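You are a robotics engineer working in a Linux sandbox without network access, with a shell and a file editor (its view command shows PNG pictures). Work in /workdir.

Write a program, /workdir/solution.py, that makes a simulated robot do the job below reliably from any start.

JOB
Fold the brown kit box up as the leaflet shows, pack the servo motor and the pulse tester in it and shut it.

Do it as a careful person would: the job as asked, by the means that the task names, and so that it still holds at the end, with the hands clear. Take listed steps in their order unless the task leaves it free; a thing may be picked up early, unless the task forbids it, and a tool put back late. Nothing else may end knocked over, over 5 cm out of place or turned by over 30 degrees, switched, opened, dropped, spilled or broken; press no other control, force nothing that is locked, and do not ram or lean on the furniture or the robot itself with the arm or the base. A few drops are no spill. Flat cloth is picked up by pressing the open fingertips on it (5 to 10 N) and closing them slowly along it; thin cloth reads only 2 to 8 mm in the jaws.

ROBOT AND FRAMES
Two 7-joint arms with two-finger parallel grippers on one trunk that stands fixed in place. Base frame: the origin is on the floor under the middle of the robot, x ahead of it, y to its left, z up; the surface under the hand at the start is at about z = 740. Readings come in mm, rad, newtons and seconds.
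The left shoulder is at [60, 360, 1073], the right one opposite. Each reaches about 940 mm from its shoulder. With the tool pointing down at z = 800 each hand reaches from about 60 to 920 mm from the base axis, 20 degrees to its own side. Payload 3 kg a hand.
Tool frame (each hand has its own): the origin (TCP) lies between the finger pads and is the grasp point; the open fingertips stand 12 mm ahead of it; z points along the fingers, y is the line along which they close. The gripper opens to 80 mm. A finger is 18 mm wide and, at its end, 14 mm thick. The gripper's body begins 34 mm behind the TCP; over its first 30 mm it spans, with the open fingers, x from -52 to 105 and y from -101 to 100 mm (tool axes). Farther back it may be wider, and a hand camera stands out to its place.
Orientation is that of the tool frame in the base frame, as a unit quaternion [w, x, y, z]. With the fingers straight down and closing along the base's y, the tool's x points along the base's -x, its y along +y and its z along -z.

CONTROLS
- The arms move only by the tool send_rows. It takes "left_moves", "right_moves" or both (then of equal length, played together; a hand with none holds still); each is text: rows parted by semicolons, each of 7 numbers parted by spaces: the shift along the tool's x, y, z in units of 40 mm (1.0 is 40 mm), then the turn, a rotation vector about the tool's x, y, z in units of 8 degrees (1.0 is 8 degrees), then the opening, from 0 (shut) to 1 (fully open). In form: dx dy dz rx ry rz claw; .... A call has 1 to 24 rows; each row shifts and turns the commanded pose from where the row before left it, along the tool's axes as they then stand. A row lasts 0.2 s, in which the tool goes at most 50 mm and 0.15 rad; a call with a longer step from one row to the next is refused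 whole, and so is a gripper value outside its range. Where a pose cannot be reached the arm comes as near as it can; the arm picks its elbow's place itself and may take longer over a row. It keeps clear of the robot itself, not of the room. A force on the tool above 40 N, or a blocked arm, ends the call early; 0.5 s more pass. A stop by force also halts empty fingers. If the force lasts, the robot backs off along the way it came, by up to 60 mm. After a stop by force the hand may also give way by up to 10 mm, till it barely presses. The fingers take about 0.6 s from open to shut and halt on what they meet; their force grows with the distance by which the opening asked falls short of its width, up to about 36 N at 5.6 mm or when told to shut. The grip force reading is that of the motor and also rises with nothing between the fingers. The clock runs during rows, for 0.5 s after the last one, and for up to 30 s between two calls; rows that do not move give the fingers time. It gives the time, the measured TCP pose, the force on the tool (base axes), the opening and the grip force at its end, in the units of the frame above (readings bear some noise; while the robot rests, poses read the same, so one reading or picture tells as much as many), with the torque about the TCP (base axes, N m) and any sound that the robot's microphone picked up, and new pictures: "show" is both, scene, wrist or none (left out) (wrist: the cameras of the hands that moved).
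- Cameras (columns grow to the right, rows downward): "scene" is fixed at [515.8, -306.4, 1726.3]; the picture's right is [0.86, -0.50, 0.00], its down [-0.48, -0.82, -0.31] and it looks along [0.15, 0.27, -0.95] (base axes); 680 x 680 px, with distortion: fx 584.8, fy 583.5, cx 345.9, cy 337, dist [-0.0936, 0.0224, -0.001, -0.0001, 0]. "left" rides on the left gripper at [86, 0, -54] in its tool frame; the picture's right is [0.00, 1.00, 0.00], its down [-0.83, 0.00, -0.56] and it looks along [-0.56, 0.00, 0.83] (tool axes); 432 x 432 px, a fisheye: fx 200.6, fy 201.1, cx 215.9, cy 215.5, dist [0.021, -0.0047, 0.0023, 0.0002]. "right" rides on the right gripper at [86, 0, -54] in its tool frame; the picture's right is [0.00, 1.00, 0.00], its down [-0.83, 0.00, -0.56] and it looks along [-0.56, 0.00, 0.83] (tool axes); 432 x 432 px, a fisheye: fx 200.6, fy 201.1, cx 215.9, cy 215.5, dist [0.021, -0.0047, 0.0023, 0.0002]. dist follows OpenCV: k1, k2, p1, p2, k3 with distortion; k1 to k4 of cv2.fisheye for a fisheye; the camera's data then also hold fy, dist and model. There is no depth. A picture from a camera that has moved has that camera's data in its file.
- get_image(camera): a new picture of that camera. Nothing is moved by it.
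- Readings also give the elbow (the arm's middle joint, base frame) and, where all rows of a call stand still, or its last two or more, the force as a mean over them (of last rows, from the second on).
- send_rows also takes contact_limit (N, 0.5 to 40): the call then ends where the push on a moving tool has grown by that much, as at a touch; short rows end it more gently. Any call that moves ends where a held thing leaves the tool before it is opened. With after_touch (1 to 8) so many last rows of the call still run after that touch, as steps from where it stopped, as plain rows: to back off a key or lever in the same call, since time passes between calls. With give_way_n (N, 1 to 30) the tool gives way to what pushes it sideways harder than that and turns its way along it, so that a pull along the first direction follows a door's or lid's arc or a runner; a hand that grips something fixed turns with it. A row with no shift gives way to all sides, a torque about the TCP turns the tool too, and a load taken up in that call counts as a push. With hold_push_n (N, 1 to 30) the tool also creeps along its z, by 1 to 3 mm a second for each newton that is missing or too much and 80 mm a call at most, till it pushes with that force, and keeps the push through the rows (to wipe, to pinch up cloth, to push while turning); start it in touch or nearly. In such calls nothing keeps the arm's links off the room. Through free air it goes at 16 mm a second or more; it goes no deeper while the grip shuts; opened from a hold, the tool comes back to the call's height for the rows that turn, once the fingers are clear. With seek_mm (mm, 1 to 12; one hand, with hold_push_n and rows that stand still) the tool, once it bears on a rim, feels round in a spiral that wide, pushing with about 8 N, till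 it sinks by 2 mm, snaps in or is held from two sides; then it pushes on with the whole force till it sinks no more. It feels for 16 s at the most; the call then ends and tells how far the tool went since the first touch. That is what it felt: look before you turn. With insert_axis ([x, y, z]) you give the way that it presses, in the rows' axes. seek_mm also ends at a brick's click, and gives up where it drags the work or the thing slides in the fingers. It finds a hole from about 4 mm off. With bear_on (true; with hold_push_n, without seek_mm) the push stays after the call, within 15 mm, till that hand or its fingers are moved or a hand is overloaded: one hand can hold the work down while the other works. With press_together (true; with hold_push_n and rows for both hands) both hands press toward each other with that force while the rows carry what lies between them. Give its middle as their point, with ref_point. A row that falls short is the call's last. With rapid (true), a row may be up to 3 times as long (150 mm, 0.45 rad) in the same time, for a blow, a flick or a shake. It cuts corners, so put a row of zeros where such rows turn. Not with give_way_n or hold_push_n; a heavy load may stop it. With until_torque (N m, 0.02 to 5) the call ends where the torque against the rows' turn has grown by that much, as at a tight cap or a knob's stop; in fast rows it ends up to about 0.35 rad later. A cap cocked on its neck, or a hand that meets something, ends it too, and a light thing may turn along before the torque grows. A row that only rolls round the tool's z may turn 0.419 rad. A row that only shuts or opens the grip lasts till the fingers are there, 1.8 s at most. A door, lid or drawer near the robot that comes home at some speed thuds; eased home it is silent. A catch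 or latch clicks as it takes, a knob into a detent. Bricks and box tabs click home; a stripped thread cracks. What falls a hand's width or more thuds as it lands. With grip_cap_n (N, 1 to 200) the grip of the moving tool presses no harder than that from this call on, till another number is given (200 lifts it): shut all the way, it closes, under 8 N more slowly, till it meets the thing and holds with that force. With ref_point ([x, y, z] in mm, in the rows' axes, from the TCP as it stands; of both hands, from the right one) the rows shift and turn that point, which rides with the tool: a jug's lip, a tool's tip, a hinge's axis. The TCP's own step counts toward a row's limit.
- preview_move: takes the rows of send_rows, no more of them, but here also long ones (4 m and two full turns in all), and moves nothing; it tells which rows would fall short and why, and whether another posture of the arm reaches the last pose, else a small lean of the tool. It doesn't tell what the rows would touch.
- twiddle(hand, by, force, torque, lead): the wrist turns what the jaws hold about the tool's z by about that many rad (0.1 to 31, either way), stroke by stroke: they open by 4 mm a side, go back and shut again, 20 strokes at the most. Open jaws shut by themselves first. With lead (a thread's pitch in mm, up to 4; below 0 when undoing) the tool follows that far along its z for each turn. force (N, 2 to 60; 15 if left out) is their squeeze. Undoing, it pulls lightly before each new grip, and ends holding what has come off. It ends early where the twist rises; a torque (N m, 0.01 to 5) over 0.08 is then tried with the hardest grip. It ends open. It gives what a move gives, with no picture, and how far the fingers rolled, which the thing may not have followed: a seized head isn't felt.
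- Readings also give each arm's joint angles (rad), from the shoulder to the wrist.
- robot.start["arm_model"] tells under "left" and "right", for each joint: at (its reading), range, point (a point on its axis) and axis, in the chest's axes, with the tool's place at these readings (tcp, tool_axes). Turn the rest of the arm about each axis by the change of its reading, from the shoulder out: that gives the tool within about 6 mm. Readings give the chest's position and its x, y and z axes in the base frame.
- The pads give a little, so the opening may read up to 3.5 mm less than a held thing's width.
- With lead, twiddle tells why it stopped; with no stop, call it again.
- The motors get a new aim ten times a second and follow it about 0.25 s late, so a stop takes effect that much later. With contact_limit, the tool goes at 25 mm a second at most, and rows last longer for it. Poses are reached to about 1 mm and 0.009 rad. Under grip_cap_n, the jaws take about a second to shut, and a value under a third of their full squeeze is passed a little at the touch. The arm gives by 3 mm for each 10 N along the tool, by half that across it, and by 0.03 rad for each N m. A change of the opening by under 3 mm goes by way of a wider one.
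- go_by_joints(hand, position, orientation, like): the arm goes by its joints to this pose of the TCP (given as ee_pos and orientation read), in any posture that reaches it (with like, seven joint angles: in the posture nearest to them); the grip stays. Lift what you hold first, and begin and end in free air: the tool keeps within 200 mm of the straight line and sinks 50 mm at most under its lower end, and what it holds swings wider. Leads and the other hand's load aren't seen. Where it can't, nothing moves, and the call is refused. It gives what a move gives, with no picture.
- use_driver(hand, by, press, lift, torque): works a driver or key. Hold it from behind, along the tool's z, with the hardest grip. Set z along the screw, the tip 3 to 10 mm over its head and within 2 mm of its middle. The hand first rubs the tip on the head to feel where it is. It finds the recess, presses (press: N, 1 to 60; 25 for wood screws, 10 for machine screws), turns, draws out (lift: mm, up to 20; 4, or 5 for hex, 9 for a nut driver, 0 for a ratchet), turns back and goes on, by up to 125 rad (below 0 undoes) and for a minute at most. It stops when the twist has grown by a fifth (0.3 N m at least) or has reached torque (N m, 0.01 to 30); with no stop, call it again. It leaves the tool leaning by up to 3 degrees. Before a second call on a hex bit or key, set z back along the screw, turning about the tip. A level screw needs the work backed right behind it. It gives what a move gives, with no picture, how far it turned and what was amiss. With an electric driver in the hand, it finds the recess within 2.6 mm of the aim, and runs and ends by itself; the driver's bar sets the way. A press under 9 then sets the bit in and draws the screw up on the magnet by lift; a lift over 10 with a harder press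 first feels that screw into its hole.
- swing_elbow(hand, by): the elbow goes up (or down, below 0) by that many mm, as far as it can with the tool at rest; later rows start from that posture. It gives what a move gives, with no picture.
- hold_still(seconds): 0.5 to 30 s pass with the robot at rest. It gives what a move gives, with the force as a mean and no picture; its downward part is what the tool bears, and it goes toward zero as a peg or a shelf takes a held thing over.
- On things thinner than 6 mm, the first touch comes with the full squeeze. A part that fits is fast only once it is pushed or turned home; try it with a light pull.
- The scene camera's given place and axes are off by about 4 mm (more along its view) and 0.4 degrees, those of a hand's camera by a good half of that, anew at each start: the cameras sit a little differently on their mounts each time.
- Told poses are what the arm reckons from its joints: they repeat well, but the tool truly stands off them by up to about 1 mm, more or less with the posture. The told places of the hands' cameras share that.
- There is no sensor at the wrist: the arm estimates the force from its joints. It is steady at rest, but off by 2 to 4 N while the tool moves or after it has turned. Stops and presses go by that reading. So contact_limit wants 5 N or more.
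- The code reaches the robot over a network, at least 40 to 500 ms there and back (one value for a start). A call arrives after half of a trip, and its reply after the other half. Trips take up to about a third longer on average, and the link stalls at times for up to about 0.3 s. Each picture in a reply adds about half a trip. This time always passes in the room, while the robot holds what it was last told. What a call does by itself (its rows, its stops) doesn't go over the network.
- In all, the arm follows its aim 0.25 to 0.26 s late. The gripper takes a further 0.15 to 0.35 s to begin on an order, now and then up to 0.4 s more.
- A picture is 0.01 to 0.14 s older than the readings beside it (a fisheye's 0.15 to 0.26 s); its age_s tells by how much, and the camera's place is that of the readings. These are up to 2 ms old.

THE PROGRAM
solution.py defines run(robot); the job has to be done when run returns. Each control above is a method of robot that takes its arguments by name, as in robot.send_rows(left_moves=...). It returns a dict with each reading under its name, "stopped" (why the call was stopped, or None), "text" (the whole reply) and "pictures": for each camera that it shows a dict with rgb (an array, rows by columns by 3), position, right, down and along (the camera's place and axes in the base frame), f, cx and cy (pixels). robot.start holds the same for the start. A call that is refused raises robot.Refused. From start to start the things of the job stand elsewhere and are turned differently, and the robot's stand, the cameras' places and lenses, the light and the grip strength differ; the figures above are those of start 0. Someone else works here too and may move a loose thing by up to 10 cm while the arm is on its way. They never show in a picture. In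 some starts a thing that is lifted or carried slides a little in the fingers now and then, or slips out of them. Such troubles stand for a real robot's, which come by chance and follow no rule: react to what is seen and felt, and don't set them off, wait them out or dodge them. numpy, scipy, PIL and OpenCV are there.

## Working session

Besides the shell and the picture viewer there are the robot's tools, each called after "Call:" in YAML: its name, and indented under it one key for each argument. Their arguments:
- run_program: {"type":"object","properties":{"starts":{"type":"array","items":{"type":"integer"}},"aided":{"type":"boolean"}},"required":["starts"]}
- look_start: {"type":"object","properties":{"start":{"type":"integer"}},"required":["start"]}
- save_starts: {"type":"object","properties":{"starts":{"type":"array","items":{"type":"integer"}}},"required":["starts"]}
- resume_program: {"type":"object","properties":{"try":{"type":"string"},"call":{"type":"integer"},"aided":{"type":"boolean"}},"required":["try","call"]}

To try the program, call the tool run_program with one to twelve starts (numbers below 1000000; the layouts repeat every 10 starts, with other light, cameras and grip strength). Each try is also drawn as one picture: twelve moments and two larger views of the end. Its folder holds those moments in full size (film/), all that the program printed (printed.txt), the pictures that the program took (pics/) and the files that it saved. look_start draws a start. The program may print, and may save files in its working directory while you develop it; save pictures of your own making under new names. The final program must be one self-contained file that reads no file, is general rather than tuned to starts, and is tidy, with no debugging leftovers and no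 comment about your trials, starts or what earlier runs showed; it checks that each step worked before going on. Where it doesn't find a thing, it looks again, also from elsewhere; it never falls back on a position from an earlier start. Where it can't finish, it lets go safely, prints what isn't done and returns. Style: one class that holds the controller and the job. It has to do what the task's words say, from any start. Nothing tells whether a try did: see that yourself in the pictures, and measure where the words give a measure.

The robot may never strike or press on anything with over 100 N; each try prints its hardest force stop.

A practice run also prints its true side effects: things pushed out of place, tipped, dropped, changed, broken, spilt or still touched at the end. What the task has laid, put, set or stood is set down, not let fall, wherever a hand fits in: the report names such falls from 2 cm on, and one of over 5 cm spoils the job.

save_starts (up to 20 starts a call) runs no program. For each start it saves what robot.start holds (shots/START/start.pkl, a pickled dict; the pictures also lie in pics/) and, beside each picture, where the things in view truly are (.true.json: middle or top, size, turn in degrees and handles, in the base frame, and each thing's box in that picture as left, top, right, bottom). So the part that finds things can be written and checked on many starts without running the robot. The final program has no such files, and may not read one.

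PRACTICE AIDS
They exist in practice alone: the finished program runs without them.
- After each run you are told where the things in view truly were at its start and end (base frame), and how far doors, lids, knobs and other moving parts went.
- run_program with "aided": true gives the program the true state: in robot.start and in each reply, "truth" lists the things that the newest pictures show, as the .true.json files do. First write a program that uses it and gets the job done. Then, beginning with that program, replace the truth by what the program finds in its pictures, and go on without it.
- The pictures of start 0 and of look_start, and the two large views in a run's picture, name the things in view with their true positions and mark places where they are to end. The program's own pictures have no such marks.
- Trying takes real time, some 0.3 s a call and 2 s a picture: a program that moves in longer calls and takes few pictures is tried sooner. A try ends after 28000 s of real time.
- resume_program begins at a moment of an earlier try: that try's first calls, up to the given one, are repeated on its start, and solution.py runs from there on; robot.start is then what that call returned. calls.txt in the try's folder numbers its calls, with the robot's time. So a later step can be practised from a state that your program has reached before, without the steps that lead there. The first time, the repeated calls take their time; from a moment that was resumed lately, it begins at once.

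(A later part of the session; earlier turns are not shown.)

```bash
cd /workdir; cat src/fold.py
```

```text
    # ---- Sliding the box ----

    def by_edge(self, inset, y):
        """The place square to the table's edge whose middle lies that far in from it."""
        x0, y0, yaw = self.edge
        return np.append(self.point((inset, y - y0, 0.), self.edge)[:2], yaw)

    def tray_place(self):
        """Where the walls are folded: the near side and the ends of the blank overhang."""
        return self.by_edge(41., -125.)

    def lid_place(self):
        """Where the lid is folded: the left hand must reach its root."""
        across = self.edge[0] - 10.
        return self.by_edge(33., SHOULDER['left'][1] + 160. - np.sqrt(770. ** 2 - across ** 2))

    def stands_at(self, place, inset=3., along=12., yaw=1.5):
        u, v = self.local(self.box, place)
        return abs(u) < inset and abs(v) < along and abs(self.box[2] - place[2]) < yaw

    def glide(self, start, goal):
        """Places from start to goal, easing in and out."""
        count = int((np.linalg.norm(goal[:2] - start[:2]) + 6 * abs(goal[2] - start[2])) / 12) + 2
        return [start + (goal - start) * t for t in (1 - np.cos(np.linspace(0, np.pi, count + 1)[1:])) / 2]

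    def slide_blank(self):
        """Clamp the flat blank end to end between the shut fingers and slide it to the edge."""
        goal = self.tray_place()
        start = self.box.copy()
        while np.linalg.norm(self.point((-12., FRONT_END + 17, 0.), start)[:2] - SHOULDER['left']) > REACH:
            start[:2] += 2 * ray(start[2] + 90)
            if start[1] > SHOULDER['left'][1]:
                raise RuntimeError('the blank is out of reach')
        heights = dict.fromkeys(HANDS, 0.)

        def jaw(hand, place, gap, up=0.):
            v = FRONT_END + 9 + gap if hand == 'left' else FLAP_END - 9 - gap
            return self.at((-8., v, heights[hand] + up), facing(SIDEWAYS[hand]), 0., place=place)

        self.approach(left=jaw('left', start, 8., 25.), right=jaw('right', self.box, 8., 25.))
        for hand, place in (('left', start), ('right', self.box)):
            if self.go(hand, jaw(hand, place, 8., -4.), step=5., contact_limit=7.):
                heights[hand] = self.reply[hand + '_ee_pos'][2] - TABLE - TIP
            if heights[hand] > 2:
                raise RuntimeError('the %s fingers came down on something' % hand)
            self.go(hand, jaw(hand, place, 8., 0.8))
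        slack = self.force('left') - self.force('right')
        for gap in (-1.5, -2.3, -3.1):
            self.move(4., **{hand: [jaw(hand, start, gap, 0.8)] for hand in HANDS})
            if (self.force('left') - self.force('right') - slack)[:2] @ ray(start[2] + 90) > 9:
                break
        self.move(**{hand: [jaw(hand, place, gap, 0.8) for place in self.glide(start, goal)] for hand in HANDS})
        self.move(5., **{hand: [jaw(hand, goal, 8., 1.)] for hand in HANDS})
        self.box = goal

    def drag_tray(self, goal):
        """Pinch the finished front wall and drag the box by it."""
        self.approach(left=self.at((0., 83., 30.), facing(0), 40.))
        if not 5 < self.grip('left', 0., grip_cap_n=200.) < 15:
            raise RuntimeError('the front wall is not between the fingers')
        self.go('left', *[self.at((0., 83., 30.), facing(0), 0., place=place) for place in self.glide(self.box, goal)])
        self.grip('left', 40.)
        self.box = goal

    def push_onto_table(self, goal):
        """Push the shut box by its near wall till none of it overhangs."""
        def fingers(place, gap):
            return self.at((-92. - gap, 0., 18.), facing(0), place=place)

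        self.park('left')
        self.approach(right=fingers(self.box, 10.))
        self.go('right', fingers(self.box, 0.), *[fingers(place, 0.) for place in self.glide(self.box, goal)],
                fingers(goal, 12.), step=8.)
        self.box = goal

    # ---- Folding ----

    def scoop(self, crease, outward, length, angle, tilt, depth=12., push=2., lean=0.):
        """The right hand's outer pad under the free edge of a panel that stands at that angle."""
        def plane(a):
            cos, sin = ray(a)
            return cos * outward + sin * Z, cos * Z - sin * outward

        along, inward = plane(angle)
        edge = np.asarray(crease) + length * along - 1.5 * inward
        along, inward = plane(max(angle, 90 - tilt))
        axes = turn(np.cross(Z, outward), tilt) @ turn(X, lean) @ facing(90)
        return self.at(edge - depth * along + push * inward, axes, part=(0., -40. * outward[0], TIP))

    def fold_far(self, crease, length, held, v, fold, lean):
        """Fold a panel that lies on the table: rock the card over the table's edge to get under it."""
        pivot = np.array([-self.local(self.point((0., held[1], 0.)), self.edge)[0], 0., 0.])

        def rocked(spot, rock):
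            return pivot + turn(Y, -rock) @ (np.asarray(spot) - pivot)

        def holder(rock, depth):
            return self.sunk('left', self.at(rocked((*held, 3.), rock), turn(Y, -rock) @ facing(-90)), depth)

        def finger(rock, angle, depth, push=2., tilt=18.):
            return self.scoop(rocked((crease, v, 1.5), rock), X, length, angle, tilt, depth, push, lean)

        rock = 9.
        room = rocked((crease + length, v, 1.5), rock)[2] - 8.3 - 9 * ray(lean)[1]
        deepest = room / ray(18)[0]
        ready = finger(rock, rock, deepest, -12.)
        self.approach(left=self.shifted(holder(0., 0.), up=6), right=self.shifted(ready, up=10))
        self.move(5., left=[holder(0., 0.)] + [holder(a, 4.) for a in np.linspace(0., rock, 4)], right=[ready])
        self.go('right', finger(rock, rock, deepest, 3.), step=5.)
        shares = span(0., 1., 0.21)
        self.move(left=[holder(rock * (1 - t), 4 + 4 * t) for t in shares],
                  right=[finger(rock * (1 - t), rock + (38 - rock) * t, deepest + (12 - deepest) * t, 4.)
                         for t in shares])
        self.bear('left', 24.)
        self.crease(lambda angle, tilt: finger(0., angle, 12. if angle < 60 else 10., tilt=tilt), 38., 18., *fold)

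    def fold_near(self, crease, length, v, fold, lean):
        """Fold a panel that overhangs the table's edge."""
        def finger(angle, tilt, push=2.):
            return self.scoop((-crease, v, 1.5), -X, length, angle, tilt, 14. if angle < 60 else 12., push, lean)

        self.approach(right=finger(0., 25., -8.))
        self.crease(finger, 0., 25., *fold)

    def crease(self, finger, start, tilt, most, last_tilt):
        """Sweep a panel over, hold it there, and let it come back on the finger."""
        def path(angles):
            return [finger(a, np.interp(a, [120., most], [tilt, last_tilt])) for a in angles]

        self.go('right', *path([start, *span(start, most, 9.)] + [most] * 10), *path(span(most, 0.46 * most, 9.)))

    def fold_side(self, side):
        if side == 'far':
            self.fold_far(81.5, 48., (-28., 58.), -58., (160., 25.), 0.)
        else:
            self.press('left', self.at((5., 97., 3.), facing(-180)), 22.)
            self.fold_near(81.5, 48., -62., (156., 25.), 0.)

    def fold_wing(self, side):
        if side == 'far':
            self.fold_far(77., 39.5, (-23., -153.), -258., (175., 6.), 15.)
        else:
            self.press('left', self.at((12., -160., 3.), facing(-90), 40.), 22.)
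            self.fold_near(77., 39.5, -262., (175., 6.), 15.)

    def fold_ears(self, end, least):
        """Swing each ear in with one finger, then pinch it against its side wall."""
        if end == 'back':
            hand, forward, gap = 'right', -Y, 12.
            self.press('left', self.at((5., 97., 3.), facing(-180)), 22.)
        else:
            hand, forward, gap = 'left', Y, 15.
            self.press('right', self.at((0., -58., 3.), facing(90)), 22.)
        for ear, inward in (('far %s ear' % end, -X), ('near %s ear' % end, X)):
            if self.folds[ear] >= least:
                continue

            def finger(out, across, swing, opening, up=0.):
                cos, sin = ray(swing)
                along, ahead = cos * forward + sin * inward, cos * inward - sin * forward
                cos, sin = ray(18)
                x_axis, z_axis = -cos * ahead - sin * Z, sin * ahead - cos * Z
                y_axis = np.cross(z_axis, x_axis)
                spot = (83. + out) * forward + (across - 83.5) * inward + (13. + up) * Z
                part = (-9., np.sign(y_axis @ along) * (opening / 2 + 7), TIP)
                return self.at(spot, np.column_stack([x_axis, y_axis, z_axis]), opening, part)

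            arc = [finger(*44 * ray(a - 2), max(a, 8.), 50.) for a in np.linspace(0., 90., 12)]
            pinch, loose = finger(-29., gap + 7.5, 90., gap), finger(-29., 36., 90., 44.)
            self.approach(**{hand: finger(44., -22., 8., 50.)})
            self.go(hand, *arc, finger(-29., 36., 90., 42.), pinch, pinch, pinch, step=12.)
            self.go(hand, loose, loose, finger(0., 42., 90., 50., 4.), finger(10., 42., 90., 50., 60.), step=20.)
            self.go(hand, self.over(self.aim[hand], HOVER))

    def lift_end(self, hand, edge, angle, u, lean, depth, push=2.):
        """A leaning hand's far finger under the free edge (v, height) of a panel at one end."""
        sign = 1. if hand == 'left' else -1.
        cos, sin = ray(max(angle, 90 - lean))
        v, height = np.asarray(edge) - depth * np.array([sign * cos, sin]) + push * np.array([-sign * sin, cos])
        return self.at((u, v, height), turn(X, -sign * lean) @ facing(SIDEWAYS[hand]), part=(-9., sign * 47., TIP))

    def raise_front(self):
        """Swing the front wall up by its overhanging corner and tip its top over the ears."""
        def finger(angle, push=2.):
            crease, length = ((86.5, 1.5), 101.5) if angle <= 100 else ((84., 50.), 52.)
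            slope = angle if angle <= 100 else angle + (180 - angle) / 8
            return self.lift_end('left', crease + length * ray(slope) + 1.5 * ray(slope - 90), slope, -58., 25., 15., push)

        self.press('right', self.at((0., -58., 3.), facing(90)), 22.)
        self.approach(left=finger(0., -10.))
        self.go('left', *map(finger, [*span(0., 100., 8.), *span(100., 170., 9.)]))
        self.go('left', *map(finger, [*span(170., 100., 9.), *span(100., 50., 9.)]), finger(50., -20.))

    def lock_front(self):
        """Roll the inner wall down over the ears and press on the wall's top till the tabs click."""
        def fingers(angle):
            lean = np.interp(angle, [215., 262.], [20., 0.])
            crease = np.array([np.interp(angle, [100., 190.], [83., 79.5]), np.interp(angle, [100., 190.], [55., 49.5])])
            if angle < 160:
                length, opening, pad = np.interp(angle, [100., 160.], [32., 40.]), 44., -36.
            else:
                length = np.interp(angle, [160., 220.], [26., 30.])
                opening = np.clip((90.5 - crease[0] - length * ray(angle)[0] - ray(angle)[1]) / ray(lean)[0], 0., 44.)
                pad = -opening / 2
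            spot = (40., *crease + length * ray(angle) + ray(angle - 90))
            return self.at(spot, turn(X, -lean) @ facing(0), opening, (0., pad, TIP))

        def astride(v, height, opening):
            return self.at((40., v, height), facing(0), opening)

        start = 100. if self.folds['inner wall'] < 35 else 165.
        self.press('right', self.at((0., -58., 3.), facing(90)), 22.)
        self.approach(left=self.shifted(fingers(start), v=60, up=-6))
        self.go('left', fingers(start), *map(fingers, span(start, 230., 8.)), astride(80., 16., 31.), step=15.)
        self.heard = ''
        self.grip('left', 20.)
        self.go('left', astride(83., 12., 11.), astride(83., 9., 11.), step=5.)
        for _ in range(2):
            self.grip('left', 0., grip_cap_n=200.)
            self.go('left', self.sunk('left', astride(83., 7., 0.), 8.), step=4.)
            self.bear('left', 30.)
            for cap in (15., 8., 4.):
                self.grip('left', 0., grip_cap_n=cap)
            if self.heard.count('click') > 1:
                break
        self.go('left', astride(83., 9., 0.), step=5.)
        self.grip('left', 30., grip_cap_n=200.)

    @staticmethod
    def on_lid(wall, slope, length, out=1.5):
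        """(v, height) of a spot on the lid's outside; wall and slope are angles from flat."""
        spot = (86.5, 1.5) + 48 * ray(wall) + length * ray(slope) + out * ray(slope - 90)
        return spot * (-1., 1.)

    def hold_front(self, newtons):
        """Press on the front wall's top, leaning away from the lid's path."""
        self.press('left', self.at((0., 83., 51.5), turn(X, -35) @ facing(-90), 50., (9., 0., TIP)), newtons)

    def raise_back(self):
        """Swing the lid over till the back wall stands upright; both spring half way back."""
        def by_edge(slope, push=2.5):
            wall = np.interp(slope, [0., 15., 60., 135.], [0., 8., 33., 88.])
            lean = np.interp(slope, [5., 30., 80., 135.], [25., 42., 42., 25.])
            depth = np.interp(slope, [0., 30.], [14., 18.])
            return self.lift_end('right', self.on_lid(wall, slope, 202.5), slope, -53., lean, depth, push)

        def fingertips(v, height, lean):
            return self.at((0., v, max(height, 11.)), turn(X, lean) @ facing(90), 40., (-9., 0., TIP))

        def from_behind(slope):
            wall = np.interp(slope, [0., 60., 135.], [0., 38., 88.])
            length = np.interp(slope, [0., 20., 50., 135.], [167., 156., 140., 146.])
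            return fingertips(*self.on_lid(wall, slope, length), np.interp(slope, [0., 40., 80., 135.], [25., 42., 42., 25.]))

        self.hold_front(15.)
        if self.folds['flap'] < 20:
            finger, start = by_edge, by_edge(0., -10.)
        else:
            finger, start = from_behind, fingertips(-336., 11., 25.)
        self.approach(right=start)
        self.go('right', finger(0.), step=10.)
        self.folds.update({'back wall': 37., 'lid': 17.})
        self.go('right', *map(finger, span(0., 135., 4.5)))
        self.go('right', *map(finger, span(135., 42., 5.)), self.shifted(finger(42.), v=-50))

    def lay_lid_down(self):
        """Lay the lid back on the table, which backs it while its wings are creased."""
        def finger(slope, gap=0.):
            wall = np.interp(slope, [8., 54.], [0., 37.])
            return self.at((0., *self.on_lid(wall, slope, 180., -1.5 - gap)), facing(90), 40., (9., 0., TIP))

        slope = self.folds['back wall'] + self.folds['lid']
        self.hold_front(15.)
        self.approach(right=finger(slope, 30.))
        self.go('right', *map(finger, [*span(slope, 0., 4.)] + [0.] * 10), *map(finger, span(0., 25., 6.)))
        self.folds.update({'back wall': 1., 'lid': 4.})

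    def fold_flap(self):
        def finger(angle, push=2.):
            edge = ((297.5, 1.5) + 39.5 * ray(angle) + 1.5 * ray(angle - 90)) * (-1., 1.)
            return self.lift_end('right', edge, angle, -53., 25., 12., push)

        self.press('left', self.at((12., -160., 3.), facing(-90), 40.), 22.)
        self.approach(right=finger(0., -10.))
        self.go('right', *map(finger, [*span(0., 100., 9.), *span(100., 45., 9.)]), finger(45., -20.))

    def shut_lid(self):
        """The right hand cradles back wall and lid and lowers them; the left tucks the flap in."""
        def behind(slope):
            wall = np.interp(slope, [54., 100.], [37., 68.])
            return self.at((0., *self.on_lid(wall, slope, 148.)), turn(X, 35) @ facing(0), part=(0., 101., -34.))

        def fingertip(slope):
            wall, lean = np.interp(slope, [100., 135.], [68., 88.]), np.interp(slope, [100., 135.], [35., 45.])
            return self.at((0., *self.on_lid(wall, slope, 82.)), turn(X, lean) @ facing(0), part=(0., 54., TIP))

        def cradle(ajar):
            """The rear finger holds the back wall upright and the front one the lid that far open."""
            offset = 1.5 - ray(ajar + 90) @ (-2., -16.5)
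            lean = ajar + np.degrees(np.arcsin(offset / 80))
            return self.at((0., -88.5, 33.), turn(X, lean) @ facing(0), part=(0., -40., TIP))

        def tucker(v, height):
            return self.at((0., v, height), turn(X, -30) @ facing(-90), 50., (-9., 0., TIP))

        def on_flap(ajar, fold):
            return tucker(*(-86.5, 49.5) + 163 * ray(ajar) + 25 * ray(ajar - fold) + 1.5 * ray(ajar - fold + 90))

        self.hold_front(10.)
        start = self.shifted(behind(54.), v=-35)
        above = self.shifted(start, v=-40, up=90)
        self.go('right', self.over(above, OVER_LID), above, start)
        self.go('right', *map(behind, span(48., 100., 6.)), *map(fingertip, span(97., 135., 5.5)), cradle(41.))
        self.go('left', self.shifted(self.aim['left'], up=20), self.shifted(self.aim['left'], v=70, up=30), step=20.)
        self.go('right', *map(cradle, span(41., 22., 4.)))
        self.go('left', self.shifted(on_flap(22., 35.), v=40, up=10), on_flap(22., 35.),
                *[on_flap(22., fold) for fold in span(35., 98., 9.5)], step=20.)
        self.move(left=[on_flap(18., 101.), on_flap(14., 104.), tucker(75., 64.), tucker(76., 64.)],
                  right=[cradle(ajar) for ajar in (18., 14., 12., 10.)])
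        self.go('left', tucker(90., 66.), tucker(130., 100.), step=15.)
        self.go('right', *map(cradle, (7., 4., 1., -1., -2., -2.)))
        self.go('right', self.shifted(cradle(-2.), v=-8, up=8), self.shifted(cradle(-2.), v=-40, up=70),
                self.shifted(cradle(-2.), v=-220, up=120), step=20.)
```

```bash
cd /workdir; cat lib.py; echo ------; cat job.py
```

```text
import numpy as np, time, json
from scipy.spatial.transform import Rotation as Rot
np.set_printoptions(precision=1,suppress=True,linewidth=200)
def unit(v):
    v=np.asarray(v,float); return v/np.linalg.norm(v)
def rot(axis,deg): return Rot.from_rotvec(unit(axis)*np.radians(deg)).as_matrix()
def q2R(q): return Rot.from_quat([q[1],q[2],q[3],q[0]]).as_matrix()
def R2q(R):
    q=Rot.from_matrix(R).as_quat(); return [float(q[3]),float(q[0]),float(q[1]),float(q[2])]
X,Y,Z=np.eye(3)
DOWN=np.diag([-1.,1,-1])
class Ctl:
    def __init__(s,robot):
        s.r=robot; s.last=robot.start; s.n=0
        s.cmd={h:s.meas(h) for h in('left','right')}
        s.grip={h:min(1,s.last[h+'_opening']/80) for h in('left','right')}
        s.T={}; s.shown={}; s.moved=('left','right'); s.note(s.last)
    def note(s,rep):
        for t in rep.get('truth',[]) or []: s.T[t['name'].replace('brown kit box','').strip() or 'box']=t
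    def meas(s,h): return np.array(s.last[h+'_ee_pos'],float),q2R(s.last[h+'_orientation'])
    def rows(s,h,path):
        p,R=s.cmd[h]; out=[]
        for p1,R1,g in path:
            d=R.T@(p1-p)/40; w=np.degrees(Rot.from_matrix(R.T@R1).as_rotvec())/8
            out.append(' '.join('%.5f'%a for a in[*d,*w,g])); p,R=p1,R1
        return ';'.join(out)
    def send(s,paths,show='none',**k):
        n=max(len(p) for p in paths.values()); s.moved=tuple(paths)
        paths={h:list(p)+[p[-1]]*(n-len(p)) for h,p in paths.items()}
        for i in range(0,n,24):
            a={h+'_moves':s.rows(h,p[i:i+24]) for h,p in paths.items()}
            s.last=s.r.send_rows(**a,show=show if i+24>=n else 'none',**k); s.n+=1
            s.note(s.last)
            for h,p in paths.items():
                e=p[i:i+24][-1]; s.cmd[h]=(e[0],e[1]); s.grip[h]=e[2]
            extra=[l for l in s.last['text'].split('\n') if not l.startswith(('time_s','left_','right_','chest','left joints','right joints','truth'))]
            if extra: print('   TEXT',' | '.join(extra)[:400])
            if 'out of reach' in s.last['text']:
                s.st('SHORT'); s.ang(); raise SystemExit
            if s.last['stopped']:
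                print('STOP',s.last['stopped'])
                for h in s.cmd: s.cmd[h]=s.meas(h)
                if 'held thing' in s.last['stopped']:
                    import re
                    j=i+int(re.search(r'row (\d+)',s.last['stopped']).group(1))
                    if j<n: return s.send({h:s.line(h,[p[j]],20)+p[j+1:] for h,p in paths.items()},show,**k)
                elif 'contact_limit' not in k: s.st('stop'); s.ang(); raise SystemExit
                break
        s.save()
        return s.last
    def save(s):
        import pickle
        with open('state.pkl','ab') as f: pickle.dump((s.last['time_s'],s.cmd,s.grip),f)
    def restore(s,run):
        import pickle,glob
        with open(glob.glob('/workdir/runs/%03d_*/state.pkl'%run)[0],'rb') as f:
            while True:
                try: t,cmd,grip=pickle.load(f)
                except EOFError: break
                if t<=s.last['time_s']+0.01: s.cmd,s.grip=cmd,grip
        s.save()
    def line(s,h,wps,step=40,turn=7.5):
        p,R=s.cmd[h]; g=s.grip[h]; out=[]
        for w in wps:
            p1=np.array(w[0],float) if w[0] is not None else p; R1=w[1] if len(w)>1 and w[1] is not None else R; g=w[2] if len(w)>2 else g
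            rv=Rot.from_matrix(R.T@R1).as_rotvec()
            n=int(max(1,np.ceil(np.linalg.norm(p1-p)/step),np.ceil(np.degrees(np.linalg.norm(rv))/turn)))
            out+=[(p+(p1-p)*i/n,R@Rot.from_rotvec(rv*i/n).as_matrix(),g) for i in range(1,n+1)]
            p,R=p1,R1
        return out
    def go(s,h,*wps,step=40,turn=7.5,**k): return s.send({h:s.line(h,wps,step,turn)},**k)
    def st(s,tag=''):
        o=f"[{s.n} t={s.last['time_s']}] {tag}"
        for h in s.moved:
            p,R=s.meas(h); e=np.degrees(np.linalg.norm(Rot.from_matrix(R.T@s.cmd[h][1]).as_rotvec()))
            o+=f" | {h[0]} p{p} e{np.linalg.norm(p-s.cmd[h][0]):.1f} {e:.1f}d F{np.array(s.last[h+'_wrist_force'])} o{s.last[h+'_opening']:.0f} q{' '.join('%.1f'%a for a in s.last[h+'_joint angles'])}"
        print(o)
    def pic(s,c='scene'):
        r=s.r.get_image(camera=c); s.n+=1; s.note(r); return r
    def ang(s,tag=''):
        b=s.T['box']
        ab=lambda n:''.join(w[0] for w in n.split()).replace('r','N',n.startswith('right')).replace('l','F',n.startswith('left'))
        print('   ',tag,b['centre'],b['yaw'],b['tilt'],' '.join(f"{ab(n)}={t['now']}" for n,t in sorted(s.T.items()) if 'now' in t and abs(t['now']-s.shown.get(n,0))>1))
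        for n,t in s.T.items():
            if 'now' in t and abs(t['now']-s.shown.get(n,0))>1: s.shown[n]=t['now']
class Frame:
    def __init__(s,x,y,yaw,z=740.): s.o=np.array([x,y,z],float); s.R=rot(Z,yaw); s.yaw=yaw
    def p(s,*a): return s.o+s.R@np.array(a if len(a)==3 else a[0],float)
    def pose(s,pt,R,tp=(0,0,12),g=None):
        """tool point tp at box point pt, tool orientation R in box axes"""
        Rw=s.R@R; r=(s.p(pt)-Rw@np.array(tp,float),Rw)
        return r if g is None else r+(g,)
    def inv(s,P): return s.R.T@(np.asarray(P,float)-s.o)
def yawR(a): return rot(Z,a)@DOWN
def true_frame(c):
    T=c.T; o=np.array(T['box']['centre'])
    return Frame(o[0],o[1],(T['box']['yaw'])%360-180)
def quiet():
    import sys
    sys.stdout=open('log.txt','w',buffering=1)
------
from lib import *
SH={'left':np.array([60,360.,0]),'right':np.array([60,-360.,0])}
RL,RR=yawR(-90),yawR(90)
E=35.
def ang2(d): return np.cos(np.radians(d)),np.sin(np.radians(d))
class Job(Ctl):
    edge=545.
    def frame(s):
        T=s.T; o=np.array(T['box']['centre']); yaw=T['box']['yaw']%360-180
        if 'lid flap' in T and all(abs(T[n]['now'])<3 for n in('back wall','lid') if n in T) and s.fresh('lid flap'):
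            d=o-np.array(T['lid flap']['pivot']); yaw=np.degrees(np.arctan2(-d[0],d[1]))
        s.B=Frame(o[0],o[1],yaw); return s.B
    def fresh(s,n): return any(t['name'].endswith(n) for t in s.last.get('truth',[]))
    def both(s,l,r,step=40,turn=7.5,**k):
        a=s.line('left',l,step,turn); b=s.line('right',r,step,turn)
        return s.send({'left':a,'right':b},**k)
    def above(s,h,w,z=None,g=None):
        """waypoints: up, over, down to 25 above w"""
        p,R=s.cmd[h]; g=w[2] if len(w)>2 else s.grip[h]
        z=z or 740+125
        return [((p[0],p[1],max(p[2],z)) if p[2]<z else p,R,s.grip[h]),((w[0][0],w[0][1],max(z,w[0][2])),w[1],g)]
    def pressed(s,h,w,N):
        rad=w[0]-SH[h]; rad[2]=0
        return (w[0]-N*(0.5*Z+0.2*unit(rad)),)+tuple(w[1:])
    def up(s,w,dz): return (w[0]+Z*dz,)+tuple(w[1:])
    def cage(s,G):
        B=s.frame()
        def L(F,gap,z): return F.pose((0,186.4+9+gap,z),RL,(0,0,12.2),0)
        def Rr(F,gap,z): return F.pose((0,-337-9-gap,z),RR,(0,0,12.2),0)
        s.both(s.above('left',L(B,8,0))+[L(B,8,15)],s.above('right',Rr(B,8,0))+[Rr(B,8,15)])
        s.both([L(B,8,0.3),L(B,-1.5,0.3)],[Rr(B,8,0.3),Rr(B,-1.5,0.3)],step=4); s.st('caged'); s.ang()
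        n=int(max(np.linalg.norm(L(B,0,0)[0]-L(G,0,0)[0]),np.linalg.norm(Rr(B,0,0)[0]-Rr(G,0,0)[0]))/15)+2
        Fs=[Frame(*(B.o[:2]+(G.o-B.o)[:2]*t),B.yaw+(G.yaw-B.yaw)*t) for t in (1-np.cos(np.linspace(0,np.pi,n+1)[1:]))/2]
        s.send({'left':[L(F,-1.5,.3) for F in Fs],'right':[Rr(F,-1.5,.3) for F in Fs]}); s.st('moved'); s.ang()
        s.both([L(G,8,.3),L(G,10,30),L(G,10,110)],[Rr(G,8,.3),Rr(G,10,30),Rr(G,10,110)],show='both'); s.st('let go'); s.ang()
    def scoop_pose(s,hinge,e,L,R0,th,phi,sd,g=80,push=0,T=np.eye(3)):
        """pad of the outer finger under the panel's free edge; th: elevation of the panel"""
        hinge=np.array(hinge,float); e=np.array(e,float); ax=np.cross(Z,e)
        R=rot(ax,phi)@R0; sg=np.sign((R0@Y)@e)
        c,si=ang2(th); tip=hinge+L*(c*e+si*Z)+1.5*(si*e-c*Z)
        c2,s2=ang2(max(th,90-phi)); pt=tip-sd*(c2*e+s2*Z)+push*(-s2*e+c2*Z)
        if th>180-phi: pt=pt+Z*0
        return s.B.pose(pt,R,(0,sg*g/2,12.2),g/80)
    def rocker(s,uc,v,gam,N,dz=0,lean=0):
        Rg=rot(Y,-gam); o=np.array([-s.E,0,0.])
        pt=o+Rg@(np.array([uc,v,3+dz])-o)
        return s.pressed('left',s.B.pose(pt,Rg@rot(X,-lean)@RL,(9*(lean>0),0,12.2),1),N)
    def tilt_hinge(s,u,v,gam):
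        o=np.array([-s.E,0,0.]); return o+rot(Y,-gam)@(np.array([u,v,1.5])-o)
    def far(s,uh,L,uc,vh,vs,top,name,lean=0,gam=9,phi=18):
        B=s.frame(); s.E=B.o[0]-s.edge
        RS=rot(X,lean)@RR
        def sp(g,th,sd,push,phi=phi): return s.scoop_pose(s.tilt_hinge(uh,vs,g),X,L,RS,th,phi,sd,push=push)
        sd=(s.tilt_hinge(uh+L,vs,gam)[2]-1.5-14*ang2(phi)[1]-2.5-9*ang2(lean)[1])/ang2(phi)[0]
        w=s.rocker(uc,vh,0,0,6,lean); w2=sp(gam,gam,sd,-12)
        s.both(s.above('left',w)+[w],s.above('right',w2)+[s.up(w2,10)])
        s.both([s.rocker(uc,vh,0,0,0,lean),s.rocker(uc,vh,0,10,0,lean)]+[s.rocker(uc,vh,g,10,0,lean) for g in np.linspace(0,gam,4)[1:]],[w2],step=5,show='both'); s.st('tilted'); s.ang()
        s.go('right',sp(gam,gam,sd,3),step=5); s.st('touch'); s.ang()
        ts=np.linspace(0,1,6)[1:]
        s.send({'left':[s.rocker(uc,vh,gam*(1-t),10+12*t,0,lean) for t in ts],'right':[sp(gam*(1-t),gam+(34-gam)*t,sd+(14-sd)*t,4) for t in ts]},show='both'); s.st('flat'); s.ang()
        return lambda th,ph=None: sp(0,th,14 if th<60 else 12,2,ph or phi)
    def sweep(s,h,f,a,b,hold=0,**k):
        s.send({h:[f(t) for t in np.linspace(a,b,int(abs(b-a)/9)+2)[1:]]+[f(b)]*int(hold*5)},**k); s.st(f'swept {b}'); s.ang()
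    def hold(s,h,u,v,R,g,N=22):
        w=s.B.pose((u,v,3),R,(0,0,12.2),g/80)
        return s.above(h,w)+[s.up(w,8)],[w,s.pressed(h,w,N)]
    def near(s,uh,L,vs,holdw,phi=25,lean=0):
        RS=rot(X,lean)@RR
        def sp(th,ph=phi,push=2): return s.scoop_pose((-uh,vs,1.5),-X,L,RS,th,ph,14 if th<60 else 12,push=push)
        w=sp(0,push=-8)
        s.both(holdw[0],s.above('right',w)+[s.up(w,30)])
        s.both(holdw[1],[s.up(w,15),w],step=8); s.st('ready'); s.bear('left'); s.ang()
        return sp
    def ear(s,h,su,sv,gap=20):
        """su: sign of u of the side, sv: sign of v of the ear"""
        R=RL if h=='left' else RR
        def P(a,n,g,z=20):
            # a along the flat ear, n = inner finger's pad, inward of the wall
            return s.B.pose((su*(81.5-(n-g/2)),sv*(83+a),z),R,(0,0,12.2),g/80)
        w=P(35,-42,44)
        s.go(h,*s.above(h,w,z=740+90),w)
        s.go(h,P(34,0,44),P(26,18,44),P(12,27,44),P(-20,27,44),P(-20,gap-1.5,gap),P(-20,gap-1.5,gap),P(-20,gap-1.5,gap),step=12); s.st('pinched'); s.ang()
        s.go(h,P(-20,27,44),P(-20,27,44),P(-5,29,44,30),P(10,29,44,75),step=20); s.st('ear'); s.ang()
    def front_pose(s,th,phi=25,push=2,u=-58):
        """x face of the left hand's far finger under the inner wall"""
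        R=rot(X,-phi)@RL
        if th<=100: hinge=np.array([u,86.5,1.5]); L=101.5; el=th
        else: hinge=np.array([u,84,50.]); L=52; el=th+10*(180-th)/80
        c,si=ang2(el); tip=hinge+L*(c*Y+si*Z)+1.5*(si*Y-c*Z)
        c2,s2=ang2(max(el,90-phi)); pt=tip-15*(c2*Y+s2*Z)+push*(-s2*Y+c2*Z)
        return s.B.pose(pt,R,(-9,47,12.2),1)

    def park(s,h,dv=110,z=125):
        """straight up clear of the box, then away along the box"""
        p,R=s.cmd[h]; sg=1 if h=='left' else -1; d=s.B.R@Y*sg
        z1=max(p[2],740+72)
        return [((p[0],p[1],z1),R,s.grip[h]),(np.array([p[0],p[1],max(z1,740+z)])+d*dv,R,s.grip[h])]
    def arrive(s,h,w,dv=70,z=125):
        """turn to w's orientation off to the hand's own side, then come in over w"""
        sg=1 if h=='left' else -1; d=s.B.R@Y*sg; g=w[2] if len(w)>2 else s.grip[h]
        q=np.array([w[0][0],w[0][1],max(740+z,w[0][2])])
        return [(q+d*dv,w[1],g),(np.array([q[0],q[1],max(740+85,w[0][2])]),w[1],g)]
    def hold(s,h,u,v,R,g,N=22):
        w=s.B.pose((u,v,3),R,(0,0,12.2),g/80)
        return s.arrive(h,w)+[s.up(w,8)],[w,s.pressed(h,w,N)]
    def near(s,uh,L,vs,holdw,phi=25,lean=0):
        RS=rot(X,lean)@RR
        def sp(th,ph=phi,push=2): return s.scoop_pose((-uh,vs,1.5),-X,L,RS,th,ph,14 if th<60 else 12,push=push)
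        w=sp(0,push=-8)
        s.both(s.park('left'),s.park('right'))
        s.both(holdw[0],s.arrive('right',w)+[s.up(w,30)])
        s.both(holdw[1],[s.up(w,15),w],step=8); s.st('ready'); s.bear('left'); s.ang()
        return sp

    def sunk(s,h,w,dz):
        rad=w[0]-SH[h]; rad[2]=0
        return (w[0]-dz*(Z+0.3*unit(rad)),)+tuple(w[1:])
    def hold(s,h,u,v,R,g):
        w=s.B.pose((u,v,3),R,(0,0,12.2),g/80)
        return s.arrive(h,w)+[s.up(w,8)],[s.up(w,2),s.sunk(h,w,1),s.sunk(h,w,4)]
    def bear(s,h,N=22):
        for _ in range(3):
            F=s.last[h+'_wrist_force'][2]
            if abs(F-N)<4: return
            give=np.clip((s.meas(h)[0][2]-s.cmd[h][0][2])/max(F,1),0.25,0.5)
            s.go(h,s.sunk(h,s.cmd[h],np.clip((N-F)*give,-5,6)),step=3); s.st('bear')
    def ear(s,h,su,sv,gap=20,lam=18):
        a=sv*Y; n=-su*X; o=np.array([su*83.5,sv*83,13.])
        def P(pa,pn,psi,g,dz=0):
            """leading lower edge of the inner finger, middle at (pa, pn)"""
            c,si=ang2(psi); d=c*a+si*n; t=-si*a+c*n
            cl,sl=ang2(lam); zt=-cl*Z+sl*t; xt=-cl*t-sl*Z; yt=np.cross(zt,xt)
            return s.B.pose(o+pa*a+pn*n+dz*Z,np.column_stack([xt,yt,zt]),(-9,np.sign(yt@d)*(g/2+7),12.2),g/80)
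        def arc(b):
            c,si=ang2(b); return P(44*c+1.5*si,44*si-1.5*c,max(b,8),50)
        w=P(44,-22,8,50)
        s.go(h,*s.park(h,30,90),*s.arrive(h,w,30,100),s.up(w,20),w)
        s.send({h:s.line(h,[arc(0)],12)+[arc(b) for b in np.linspace(0,90,12)[1:]]}); s.st('90'); s.ang()
        s.go(h,P(-29,36,90,42),*[P(-29,gap+7.5,90,gap)]*3,step=12); s.st('pinched'); s.ang()
        s.go(h,P(-29,36,90,44),P(-29,36,90,44),P(0,42,90,50,4),P(10,42,90,50,60),step=20); s.st('ear'); s.ang()
    def elbow(s,h,z=1170):
        by=z-s.last[h+'_elbow'][2]
        if by<-25:
            s.last=s.r.swing_elbow(hand=h,by=float(by)); s.n+=1; s.moved=(h,); s.note(s.last); s.st('elbow'); print('   ',s.last[h+'_elbow']); s.save()
    def roll_pose(s,el,u=40,g=None,dv=0):
        tau=np.interp(el,[215,262],[20,0]); R=rot(X,-tau)@yawR(0)
        c,si=ang2(el); out=np.array([0,si,-c]); d=np.array([0,c,si])
        h3=np.array([u,np.interp(el,[100,190],[83,79.5])+dv,np.interp(el,[100,190],[55,49.5])])
        if el<160: return s.B.pose(h3+np.interp(el,[100,160],[32,40])*d+1.0*out,R,(0,-22-14,12.2),44/80)
        pt=h3+np.interp(el,[160,220],[26,30])*d+1.0*out
        w=np.clip((90.5-pt[1])/ang2(tau)[0],0,44)
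        if el>=270: pt[1]=78; w=10
        return s.B.pose(pt,R,(0,-w/2,12.2),w/80 if g is None else g)
    edge=539.
    def drag(s,G,u=0):
        B=s.frame()
        P=lambda F,z,g: F.pose((u,83,z),yawR(0),(0,0,12.2),g/80)
        s.go('left',P(B,75,40),P(B,22,40),step=25); s.go('left',*[P(B,22,0)]*3,grip_cap_n=200); s.st('pinch'); s.ang()
        s.go('left',P(G,22,0),step=15,turn=2); s.st('dragged'); s.ang()
        s.go('left',*[P(G,22,40)]*3,P(G,80,40),step=25); s.ang()
    def rocker(s,uc,v,gam,sink,dz=0):
        Rg=rot(Y,-gam); o=np.array([-s.E,0,0.])
        pt=o+Rg@(np.array([uc,v,3+dz])-o)
        return s.sunk('left',s.B.pose(pt,Rg@RL,(0,0,12.2),1),sink)
    def far(s,uh,L,uc,vh,vs,lean=0,gam=9,phi=18):
        B=s.frame(); s.E=B.o[0]-s.edge
        RS=rot(X,lean)@RR
        def sp(g,th,sd,push,phi=phi): return s.scoop_pose(s.tilt_hinge(uh,vs,g),X,L,RS,th,phi,sd,push=push)
        sd=(s.tilt_hinge(uh+L,vs,gam)[2]-1.5-14*ang2(phi)[1]-2.5-9*ang2(lean)[1])/ang2(phi)[0]
        w=s.rocker(uc,vh,0,0,6); w2=sp(gam,gam,sd,-12)
        s.both(s.park('left',30),s.park('right',30))
        s.both(s.arrive('left',w)+[w],s.arrive('right',w2)+[s.up(w2,10)])
        s.both([s.rocker(uc,vh,0,0),s.rocker(uc,vh,0,4)]+[s.rocker(uc,vh,g,4) for g in np.linspace(0,gam,4)[1:]],[w2],step=5); s.st('tilted'); s.ang()
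        s.go('right',sp(gam,gam,sd,3),step=5); s.st('touch'); s.ang()
        ts=np.linspace(0,1,6)[1:]
        s.send({'left':[s.rocker(uc,vh,gam*(1-t),4+4*t) for t in ts],'right':[sp(gam*(1-t),gam+(38-gam)*t,sd+(12-sd)*t,4) for t in ts]}); s.st('flat'); s.bear('left',25); s.ang()
        return lambda th,ph=None: sp(0,th,12 if th<60 else 10,2,ph or phi)
    def flap_pose(s,th,phi=25,push=2,u=-53,sd=12):
        R=rot(X,phi)@RR
        c,si=ang2(th); e=-Y; tip=np.array([u,-297.5,1.5])+39.5*(c*e+si*Z)+1.5*(si*e-c*Z)
        c2,s2=ang2(max(th,90-phi)); pt=tip-sd*(c2*e+s2*Z)+push*(-s2*e+c2*Z)
        return s.B.pose(pt,R,(-9,-47,12.2),1)

    def pinch_front(s,G=None,u=0):
        B=s.frame()
        P=lambda F,z,g: F.pose((u,83,z),yawR(0),(0,0,12.2),g/80)
        s.go('left',*s.arrive('left',P(B,75,40),20),P(B,24,40),step=30); s.go('left',*[P(B,24,0)]*3,grip_cap_n=200); s.st('pinch'); s.ang()
        if G is not None:
            s.go('left',P(G,24,0),step=15,turn=2); s.st('dragged'); s.ang()
    def back_pose(s,v,z,lean,g=40):
        """leading edge of the right hand's fingertips"""
        return s.B.pose((0,v,z),rot(X,lean)@RR,(-9,0,12.2),g/80)
    def chain(s,t1,t2,sl,out=1.5):
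        a=ang2(t1); b=ang2(t1+t2)
        return np.array([-86.5-48*a[0]-sl*b[0]-out*b[1],1.5+48*a[1]+sl*b[1]-out*b[0]])
    def raise_back(s):
        w=s.back_pose(-332,11,25)
        s.go('right',*s.arrive('right',w,10),s.up(w,20)); s.go('right',w,s.back_pose(-305,11,25),step=10); s.st('under'); s.ang()
        def f(E):
            t1=E*0.6; t2=E*0.4
            sl=np.interp(E,[0,20,60],[165,158,145]); 
            v,z=s.chain(t1,t2,sl)
            return s.back_pose(v,max(z,11),np.interp(E,[0,60],[25,42]))
        s.send({'right':[f(E) for E in np.linspace(0,70,16)[1:]]},show='scene'); s.st('lifted'); s.ang()
        path=[s.back_pose(*s.chain(t1,t2,sl),42) for t1,t2,sl in zip(np.linspace(42,90,10),np.linspace(28,10,10),np.linspace(145,-2,10))][1:]
        s.send({'right':path+path[-1:]*5},show='scene'); s.st('upright'); s.ang()
        s.go('right',s.back_pose(-130,50,42),s.back_pose(-230,90,42),step=15); s.go('right',s.back_pose(-300,150,10),show='scene'); s.st('left it'); s.ang()
    def pack(s,name,u,v):
        t=s.T[name]; c=np.array(t['centre'],float)
        a=(t['yaw']+90+90)%180-90-90   # fingers close across the short side
        a=min((t['yaw']+k*180 for k in range(-3,3)),key=lambda a:abs(a+90))
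        R=yawR(a); top=t['foot_top_z'][1]-740
        G=lambda z,g:(np.array([c[0],c[1],740+z+12.2]),R,g/80)
        s.go('left',G(110,70),G(40,70)); s.go('left',G(7,70),step=15); s.go('left',*[G(7,0)]*3,grip_cap_n=20); s.st('grasp')
        P=lambda z,g:s.B.pose((u,v,z),RL,(0,0,12.2),g/80)
        s.go('left',G(110,0),P(110,0),P(40,0),step=30); s.go('left',P(10.5,0),step=10); s.st('down')
        s.go('left',*[P(10.5,54)]*3,P(110,54),step=25); s.st('packed'); print(s.T[name])
    def cradle(s,v,z,lam,front=False):
        return s.B.pose((0,v,z),rot(X,lam)@yawR(0),(0,54 if front else -40,12.2),1)
    def cradle_at(s,al,zr=33):
        """lean at which the front fingertip holds the lid al degrees open"""
        n=np.array([-np.sin(np.radians(al)),np.cos(np.radians(al))])
        d=1.5-n@(np.array([-88.5,zr])-[-86.5,49.5])
        return s.cradle(-88.5,zr,al+np.degrees(np.arcsin(d/80)))
    def stop_pose(s,v,z,lean,g=50):
        return s.B.pose((0,v,z),rot(X,-lean)@RL,(-9,0,12.2),g/80)

    def press_front(s,N=18,lean=35):
        w=s.B.pose((0,83,51.5),rot(X,-lean)@RL,(9,0,12.2),50/80)
        s.go('left',*s.arrive('left',s.up(w,40),30),s.up(w,8)); s.go('left',s.up(w,2),s.sunk('left',w,1),s.sunk('left',w,4),step=5); s.st('on wall'); s.bear('left',N); s.ang()
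    def raise_back(s):
        w=s.back_pose(-332,11,25)
        s.go('right',*s.arrive('right',w,10),s.up(w,20)); s.go('right',w,s.back_pose(-305,11,25),step=10); s.st('under'); s.ang()
        def f(E):
            t1=np.interp(E,[0,60,135],[0,38,88]); t2=E-t1
            sl=np.interp(E,[0,20,50,135],[167,156,140,146])
            v,z=s.chain(t1,t2,sl)
            return s.back_pose(v,max(z,11),np.interp(E,[0,40,80,135],[25,42,42,25]))
        for a,b in((0,30),(30,60),(60,90),(90,115),(115,135)):
            s.send({'right':[f(E) for E in np.linspace(a,b,7)[1:]]},show='scene' if b in(60,135) else 'none'); s.st('E %d'%b); s.ang(); print(s.fresh('back wall'),s.T['lid']['pivot'])
        s.send({'right':[f(E) for E in np.linspace(135,45,16)[1:]]})
        s.go('right',s.back_pose(-300,130,42),s.back_pose(-330,170,10),show='scene'); s.st('left it'); s.ang()

    def pull(s,h,name,dist=110,lean=27):
        t=s.T[name]; c=np.array(t['centre'],float); a=c-SH[h]; a[2]=0; a=unit(a)
        psi=np.degrees(np.arctan2(a[1],a[0])); R=rot(np.cross(a,Z),lean)@yawR(psi)
        G=lambda d,z,g:(np.array([c[0],c[1],740+z])-a*d-R@[0,0,12.2],R,g/80)
        s.go(h,G(90,90,80),G(2,40,80)); s.go(h,G(2,11,80),step=15); s.st('at'); s.go(h,*[G(2,11,0)]*3,grip_cap_n=12); s.st('grasp')
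        s.go(h,G(dist,12,0),step=20); s.go(h,*[G(dist,12,80)]*3,G(dist+10,90,80),step=25,show='wrist'); s.st('pulled'); print(s.T[name])
    def pack(s,name,v):
        t=s.T[name]; c=np.array(t['centre'],float)
        a=min((t['yaw']+k*180 for k in range(-3,3)),key=lambda a:abs(a+70))
        R=yawR(a)
        G=lambda z,g:(np.array([c[0],c[1],740+z+12.2]),R,g/80)
        s.go('left',G(110,70),G(40,70),show='wrist'); s.go('left',G(7,70),step=15); s.go('left',*[G(7,0)]*3,grip_cap_n=20); s.st('grasp')
        P=lambda z,g:s.B.pose((0,v,z),RL,(0,0,12.2),g/80)
        s.go('left',G(75,0),P(75,0),P(40,0),step=30); s.go('left',P(10.5,0),step=10); s.st('down')
        s.go('left',*[P(10.5,56)]*3,P(110,56),step=25,show='wrist'); s.st('packed'); print(s.T[name])
    def shut(s):
        def body(E,lam=35):
            t1=np.interp(E,[54,100,142],[37,68,90]); v,z=s.chain(t1,E-t1,148)
            return s.B.pose((0,v,z),rot(X,lam)@yawR(0),(0,101,-34),1)
        def tip(E):
            t1=np.interp(E,[54,100,135],[37,68,88]); v,z=s.chain(t1,E-t1,82)
            return s.B.pose((0,v,z),rot(X,np.interp(E,[100,135],[35,45]))@yawR(0),(0,54,12.2),1)
        w=body(54); w=(w[0]-s.B.R@Y*35,)+w[1:]
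        s.go('right',(w[0]-s.B.R@Y*40+Z*90,)+w[1:],w); s.st('behind'); s.ang()
        s.send({'right':[body(E) for E in np.linspace(54,100,9)]},show='scene'); s.st('100'); s.ang()
        s.send({'right':[tip(E) for E in np.linspace(102,135,7)]+[s.cradle_at(41)]},show='both'); s.st('cradle'); s.ang()
        p,R=s.cmd['left']; Yb=s.B.R@Y
        s.go('left',(p+Z*20,R),(p+Z*30+Yb*70,R),step=20)
        s.send({'right':[s.cradle_at(a) for a in np.linspace(41,22,6)[1:]]},show='both'); s.st('22'); s.ang()
        def fl(al,ph,l=25):
            d=np.radians(al-ph); e=np.array([np.cos(d),np.sin(d)]); n=np.array([-e[1],e[0]])
            v,z=np.array([-86.5,49.5])+163*np.array(ang2(al))+l*e+1.5*n
            return s.stop_pose(v,z,30)
        w=fl(22,35)
        s.go('left',(w[0]+Yb*40+Z*10,)+w[1:],w,step=20)
        s.send({'left':[fl(22,ph) for ph in np.linspace(35,98,8)[1:]]},show='both'); s.st('flap'); s.ang()
        s.send({'left':[fl(18,101),fl(14,104),s.stop_pose(75,64,30),s.stop_pose(76,64,30)],'right':[s.cradle_at(a) for a in(18,14,12,10)]},show='both'); s.st('in'); s.ang()
        s.go('left',s.stop_pose(90,66,30),s.stop_pose(130,100,30),step=15); s.st('off'); s.ang()
        s.send({'right':[s.cradle_at(a) for a in(7,4,1,-1,-2,-2)]},show='both'); s.st('shut'); s.ang()
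        p,R=s.cmd['right']
        s.go('right',(p-Yb*8+Z*8,R),(p-Yb*40+Z*70,R),(p-Yb*200+Z*120,R),step=20,show='both'); s.st('free'); s.ang()
        s.last=s.r.hold_still(seconds=5); s.note(s.last); s.pic(); s.ang()

    def raise_flat(s,u=-55):
        P=lambda v,z,lean: s.B.pose((u,v,z),rot(X,lean)@RR,(-9,0,12.2),0)
        w=P(-352,-6,25)
        s.go('right',*s.arrive('right',w,10),s.up(w,30)); s.go('right',w,P(-325,-6,25),step=10); s.st('under'); s.ang()
        def f(E):
            t1=np.interp(E,[0,60,135],[0,38,88]); v,z=s.chain(t1,E-t1,np.interp(E,[0,20,50,135],[190,190,180,184]))
            return P(v,z,np.interp(E,[0,40,80,135],[25,42,42,25]))
        for a,b in((0,60),(60,135)):
            s.send({'right':[f(E) for E in np.linspace(a,b,16)[1:]]},show='scene'); s.st('E %d'%b); s.ang()
        s.send({'right':[f(E) for E in np.linspace(135,45,16)[1:]]})
        s.go('right',P(-330,150,42),P(-340,230,10),show='scene'); s.st('left it'); s.ang()
    def flatten(s):
        def f(E,off=0):
            t1=np.interp(E,[0,8,54],[0,0,37]); v,z=s.chain(t1,E-t1,180,-1.5-off)
            return s.B.pose((0,v,z),RR,(9,0,12.2),.5)
        w=f(54,25)
        s.go('right',s.up(w,70),w); s.st('before'); s.ang()
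        s.send({'right':[f(E) for E in np.linspace(54,0,14)]+[f(0)]*10},show='scene'); s.st('flat'); s.ang()
        s.send({'right':[f(E) for E in np.linspace(0,40,8)]},show='scene'); s.st('let go'); s.ang()

    def raise_flat(s,u=-53):
        def f(E,push=2.5):
            lean=np.interp(E,[5,30,80,135],[25,42,42,25])
            t1=np.interp(E,[0,15,60,135],[0,13,38,88]); tip=s.chain(t1,E-t1,202.5)
            c,si=ang2(max(E,90-lean)); v,z=tip-np.interp(E,[0,30],[14,18])*np.array([-c,si])+push*np.array([si,c])
            return s.B.pose((u,v,z),rot(X,lean)@RR,(-9,-47,12.2),1)
        w=f(0,-10)
        s.go('right',*s.arrive('right',w,10),s.up(w,30)); s.go('right',w,f(0),step=10); s.st('under'); s.ang()
        for a,b in((0,20),(20,60),(60,135)):
            s.send({'right':[f(E) for E in np.linspace(a,b,int((b-a)/4))[1:]]},show='scene'); s.st('E %d'%b); s.ang()
        s.send({'right':[f(E) for E in np.linspace(135,42,20)[1:]]})
        p,R=s.cmd['right']
        s.go('right',(p+(0,-40,0),R),(p+(0,-50,90),RR),show='scene'); s.st('left it'); s.ang()
```

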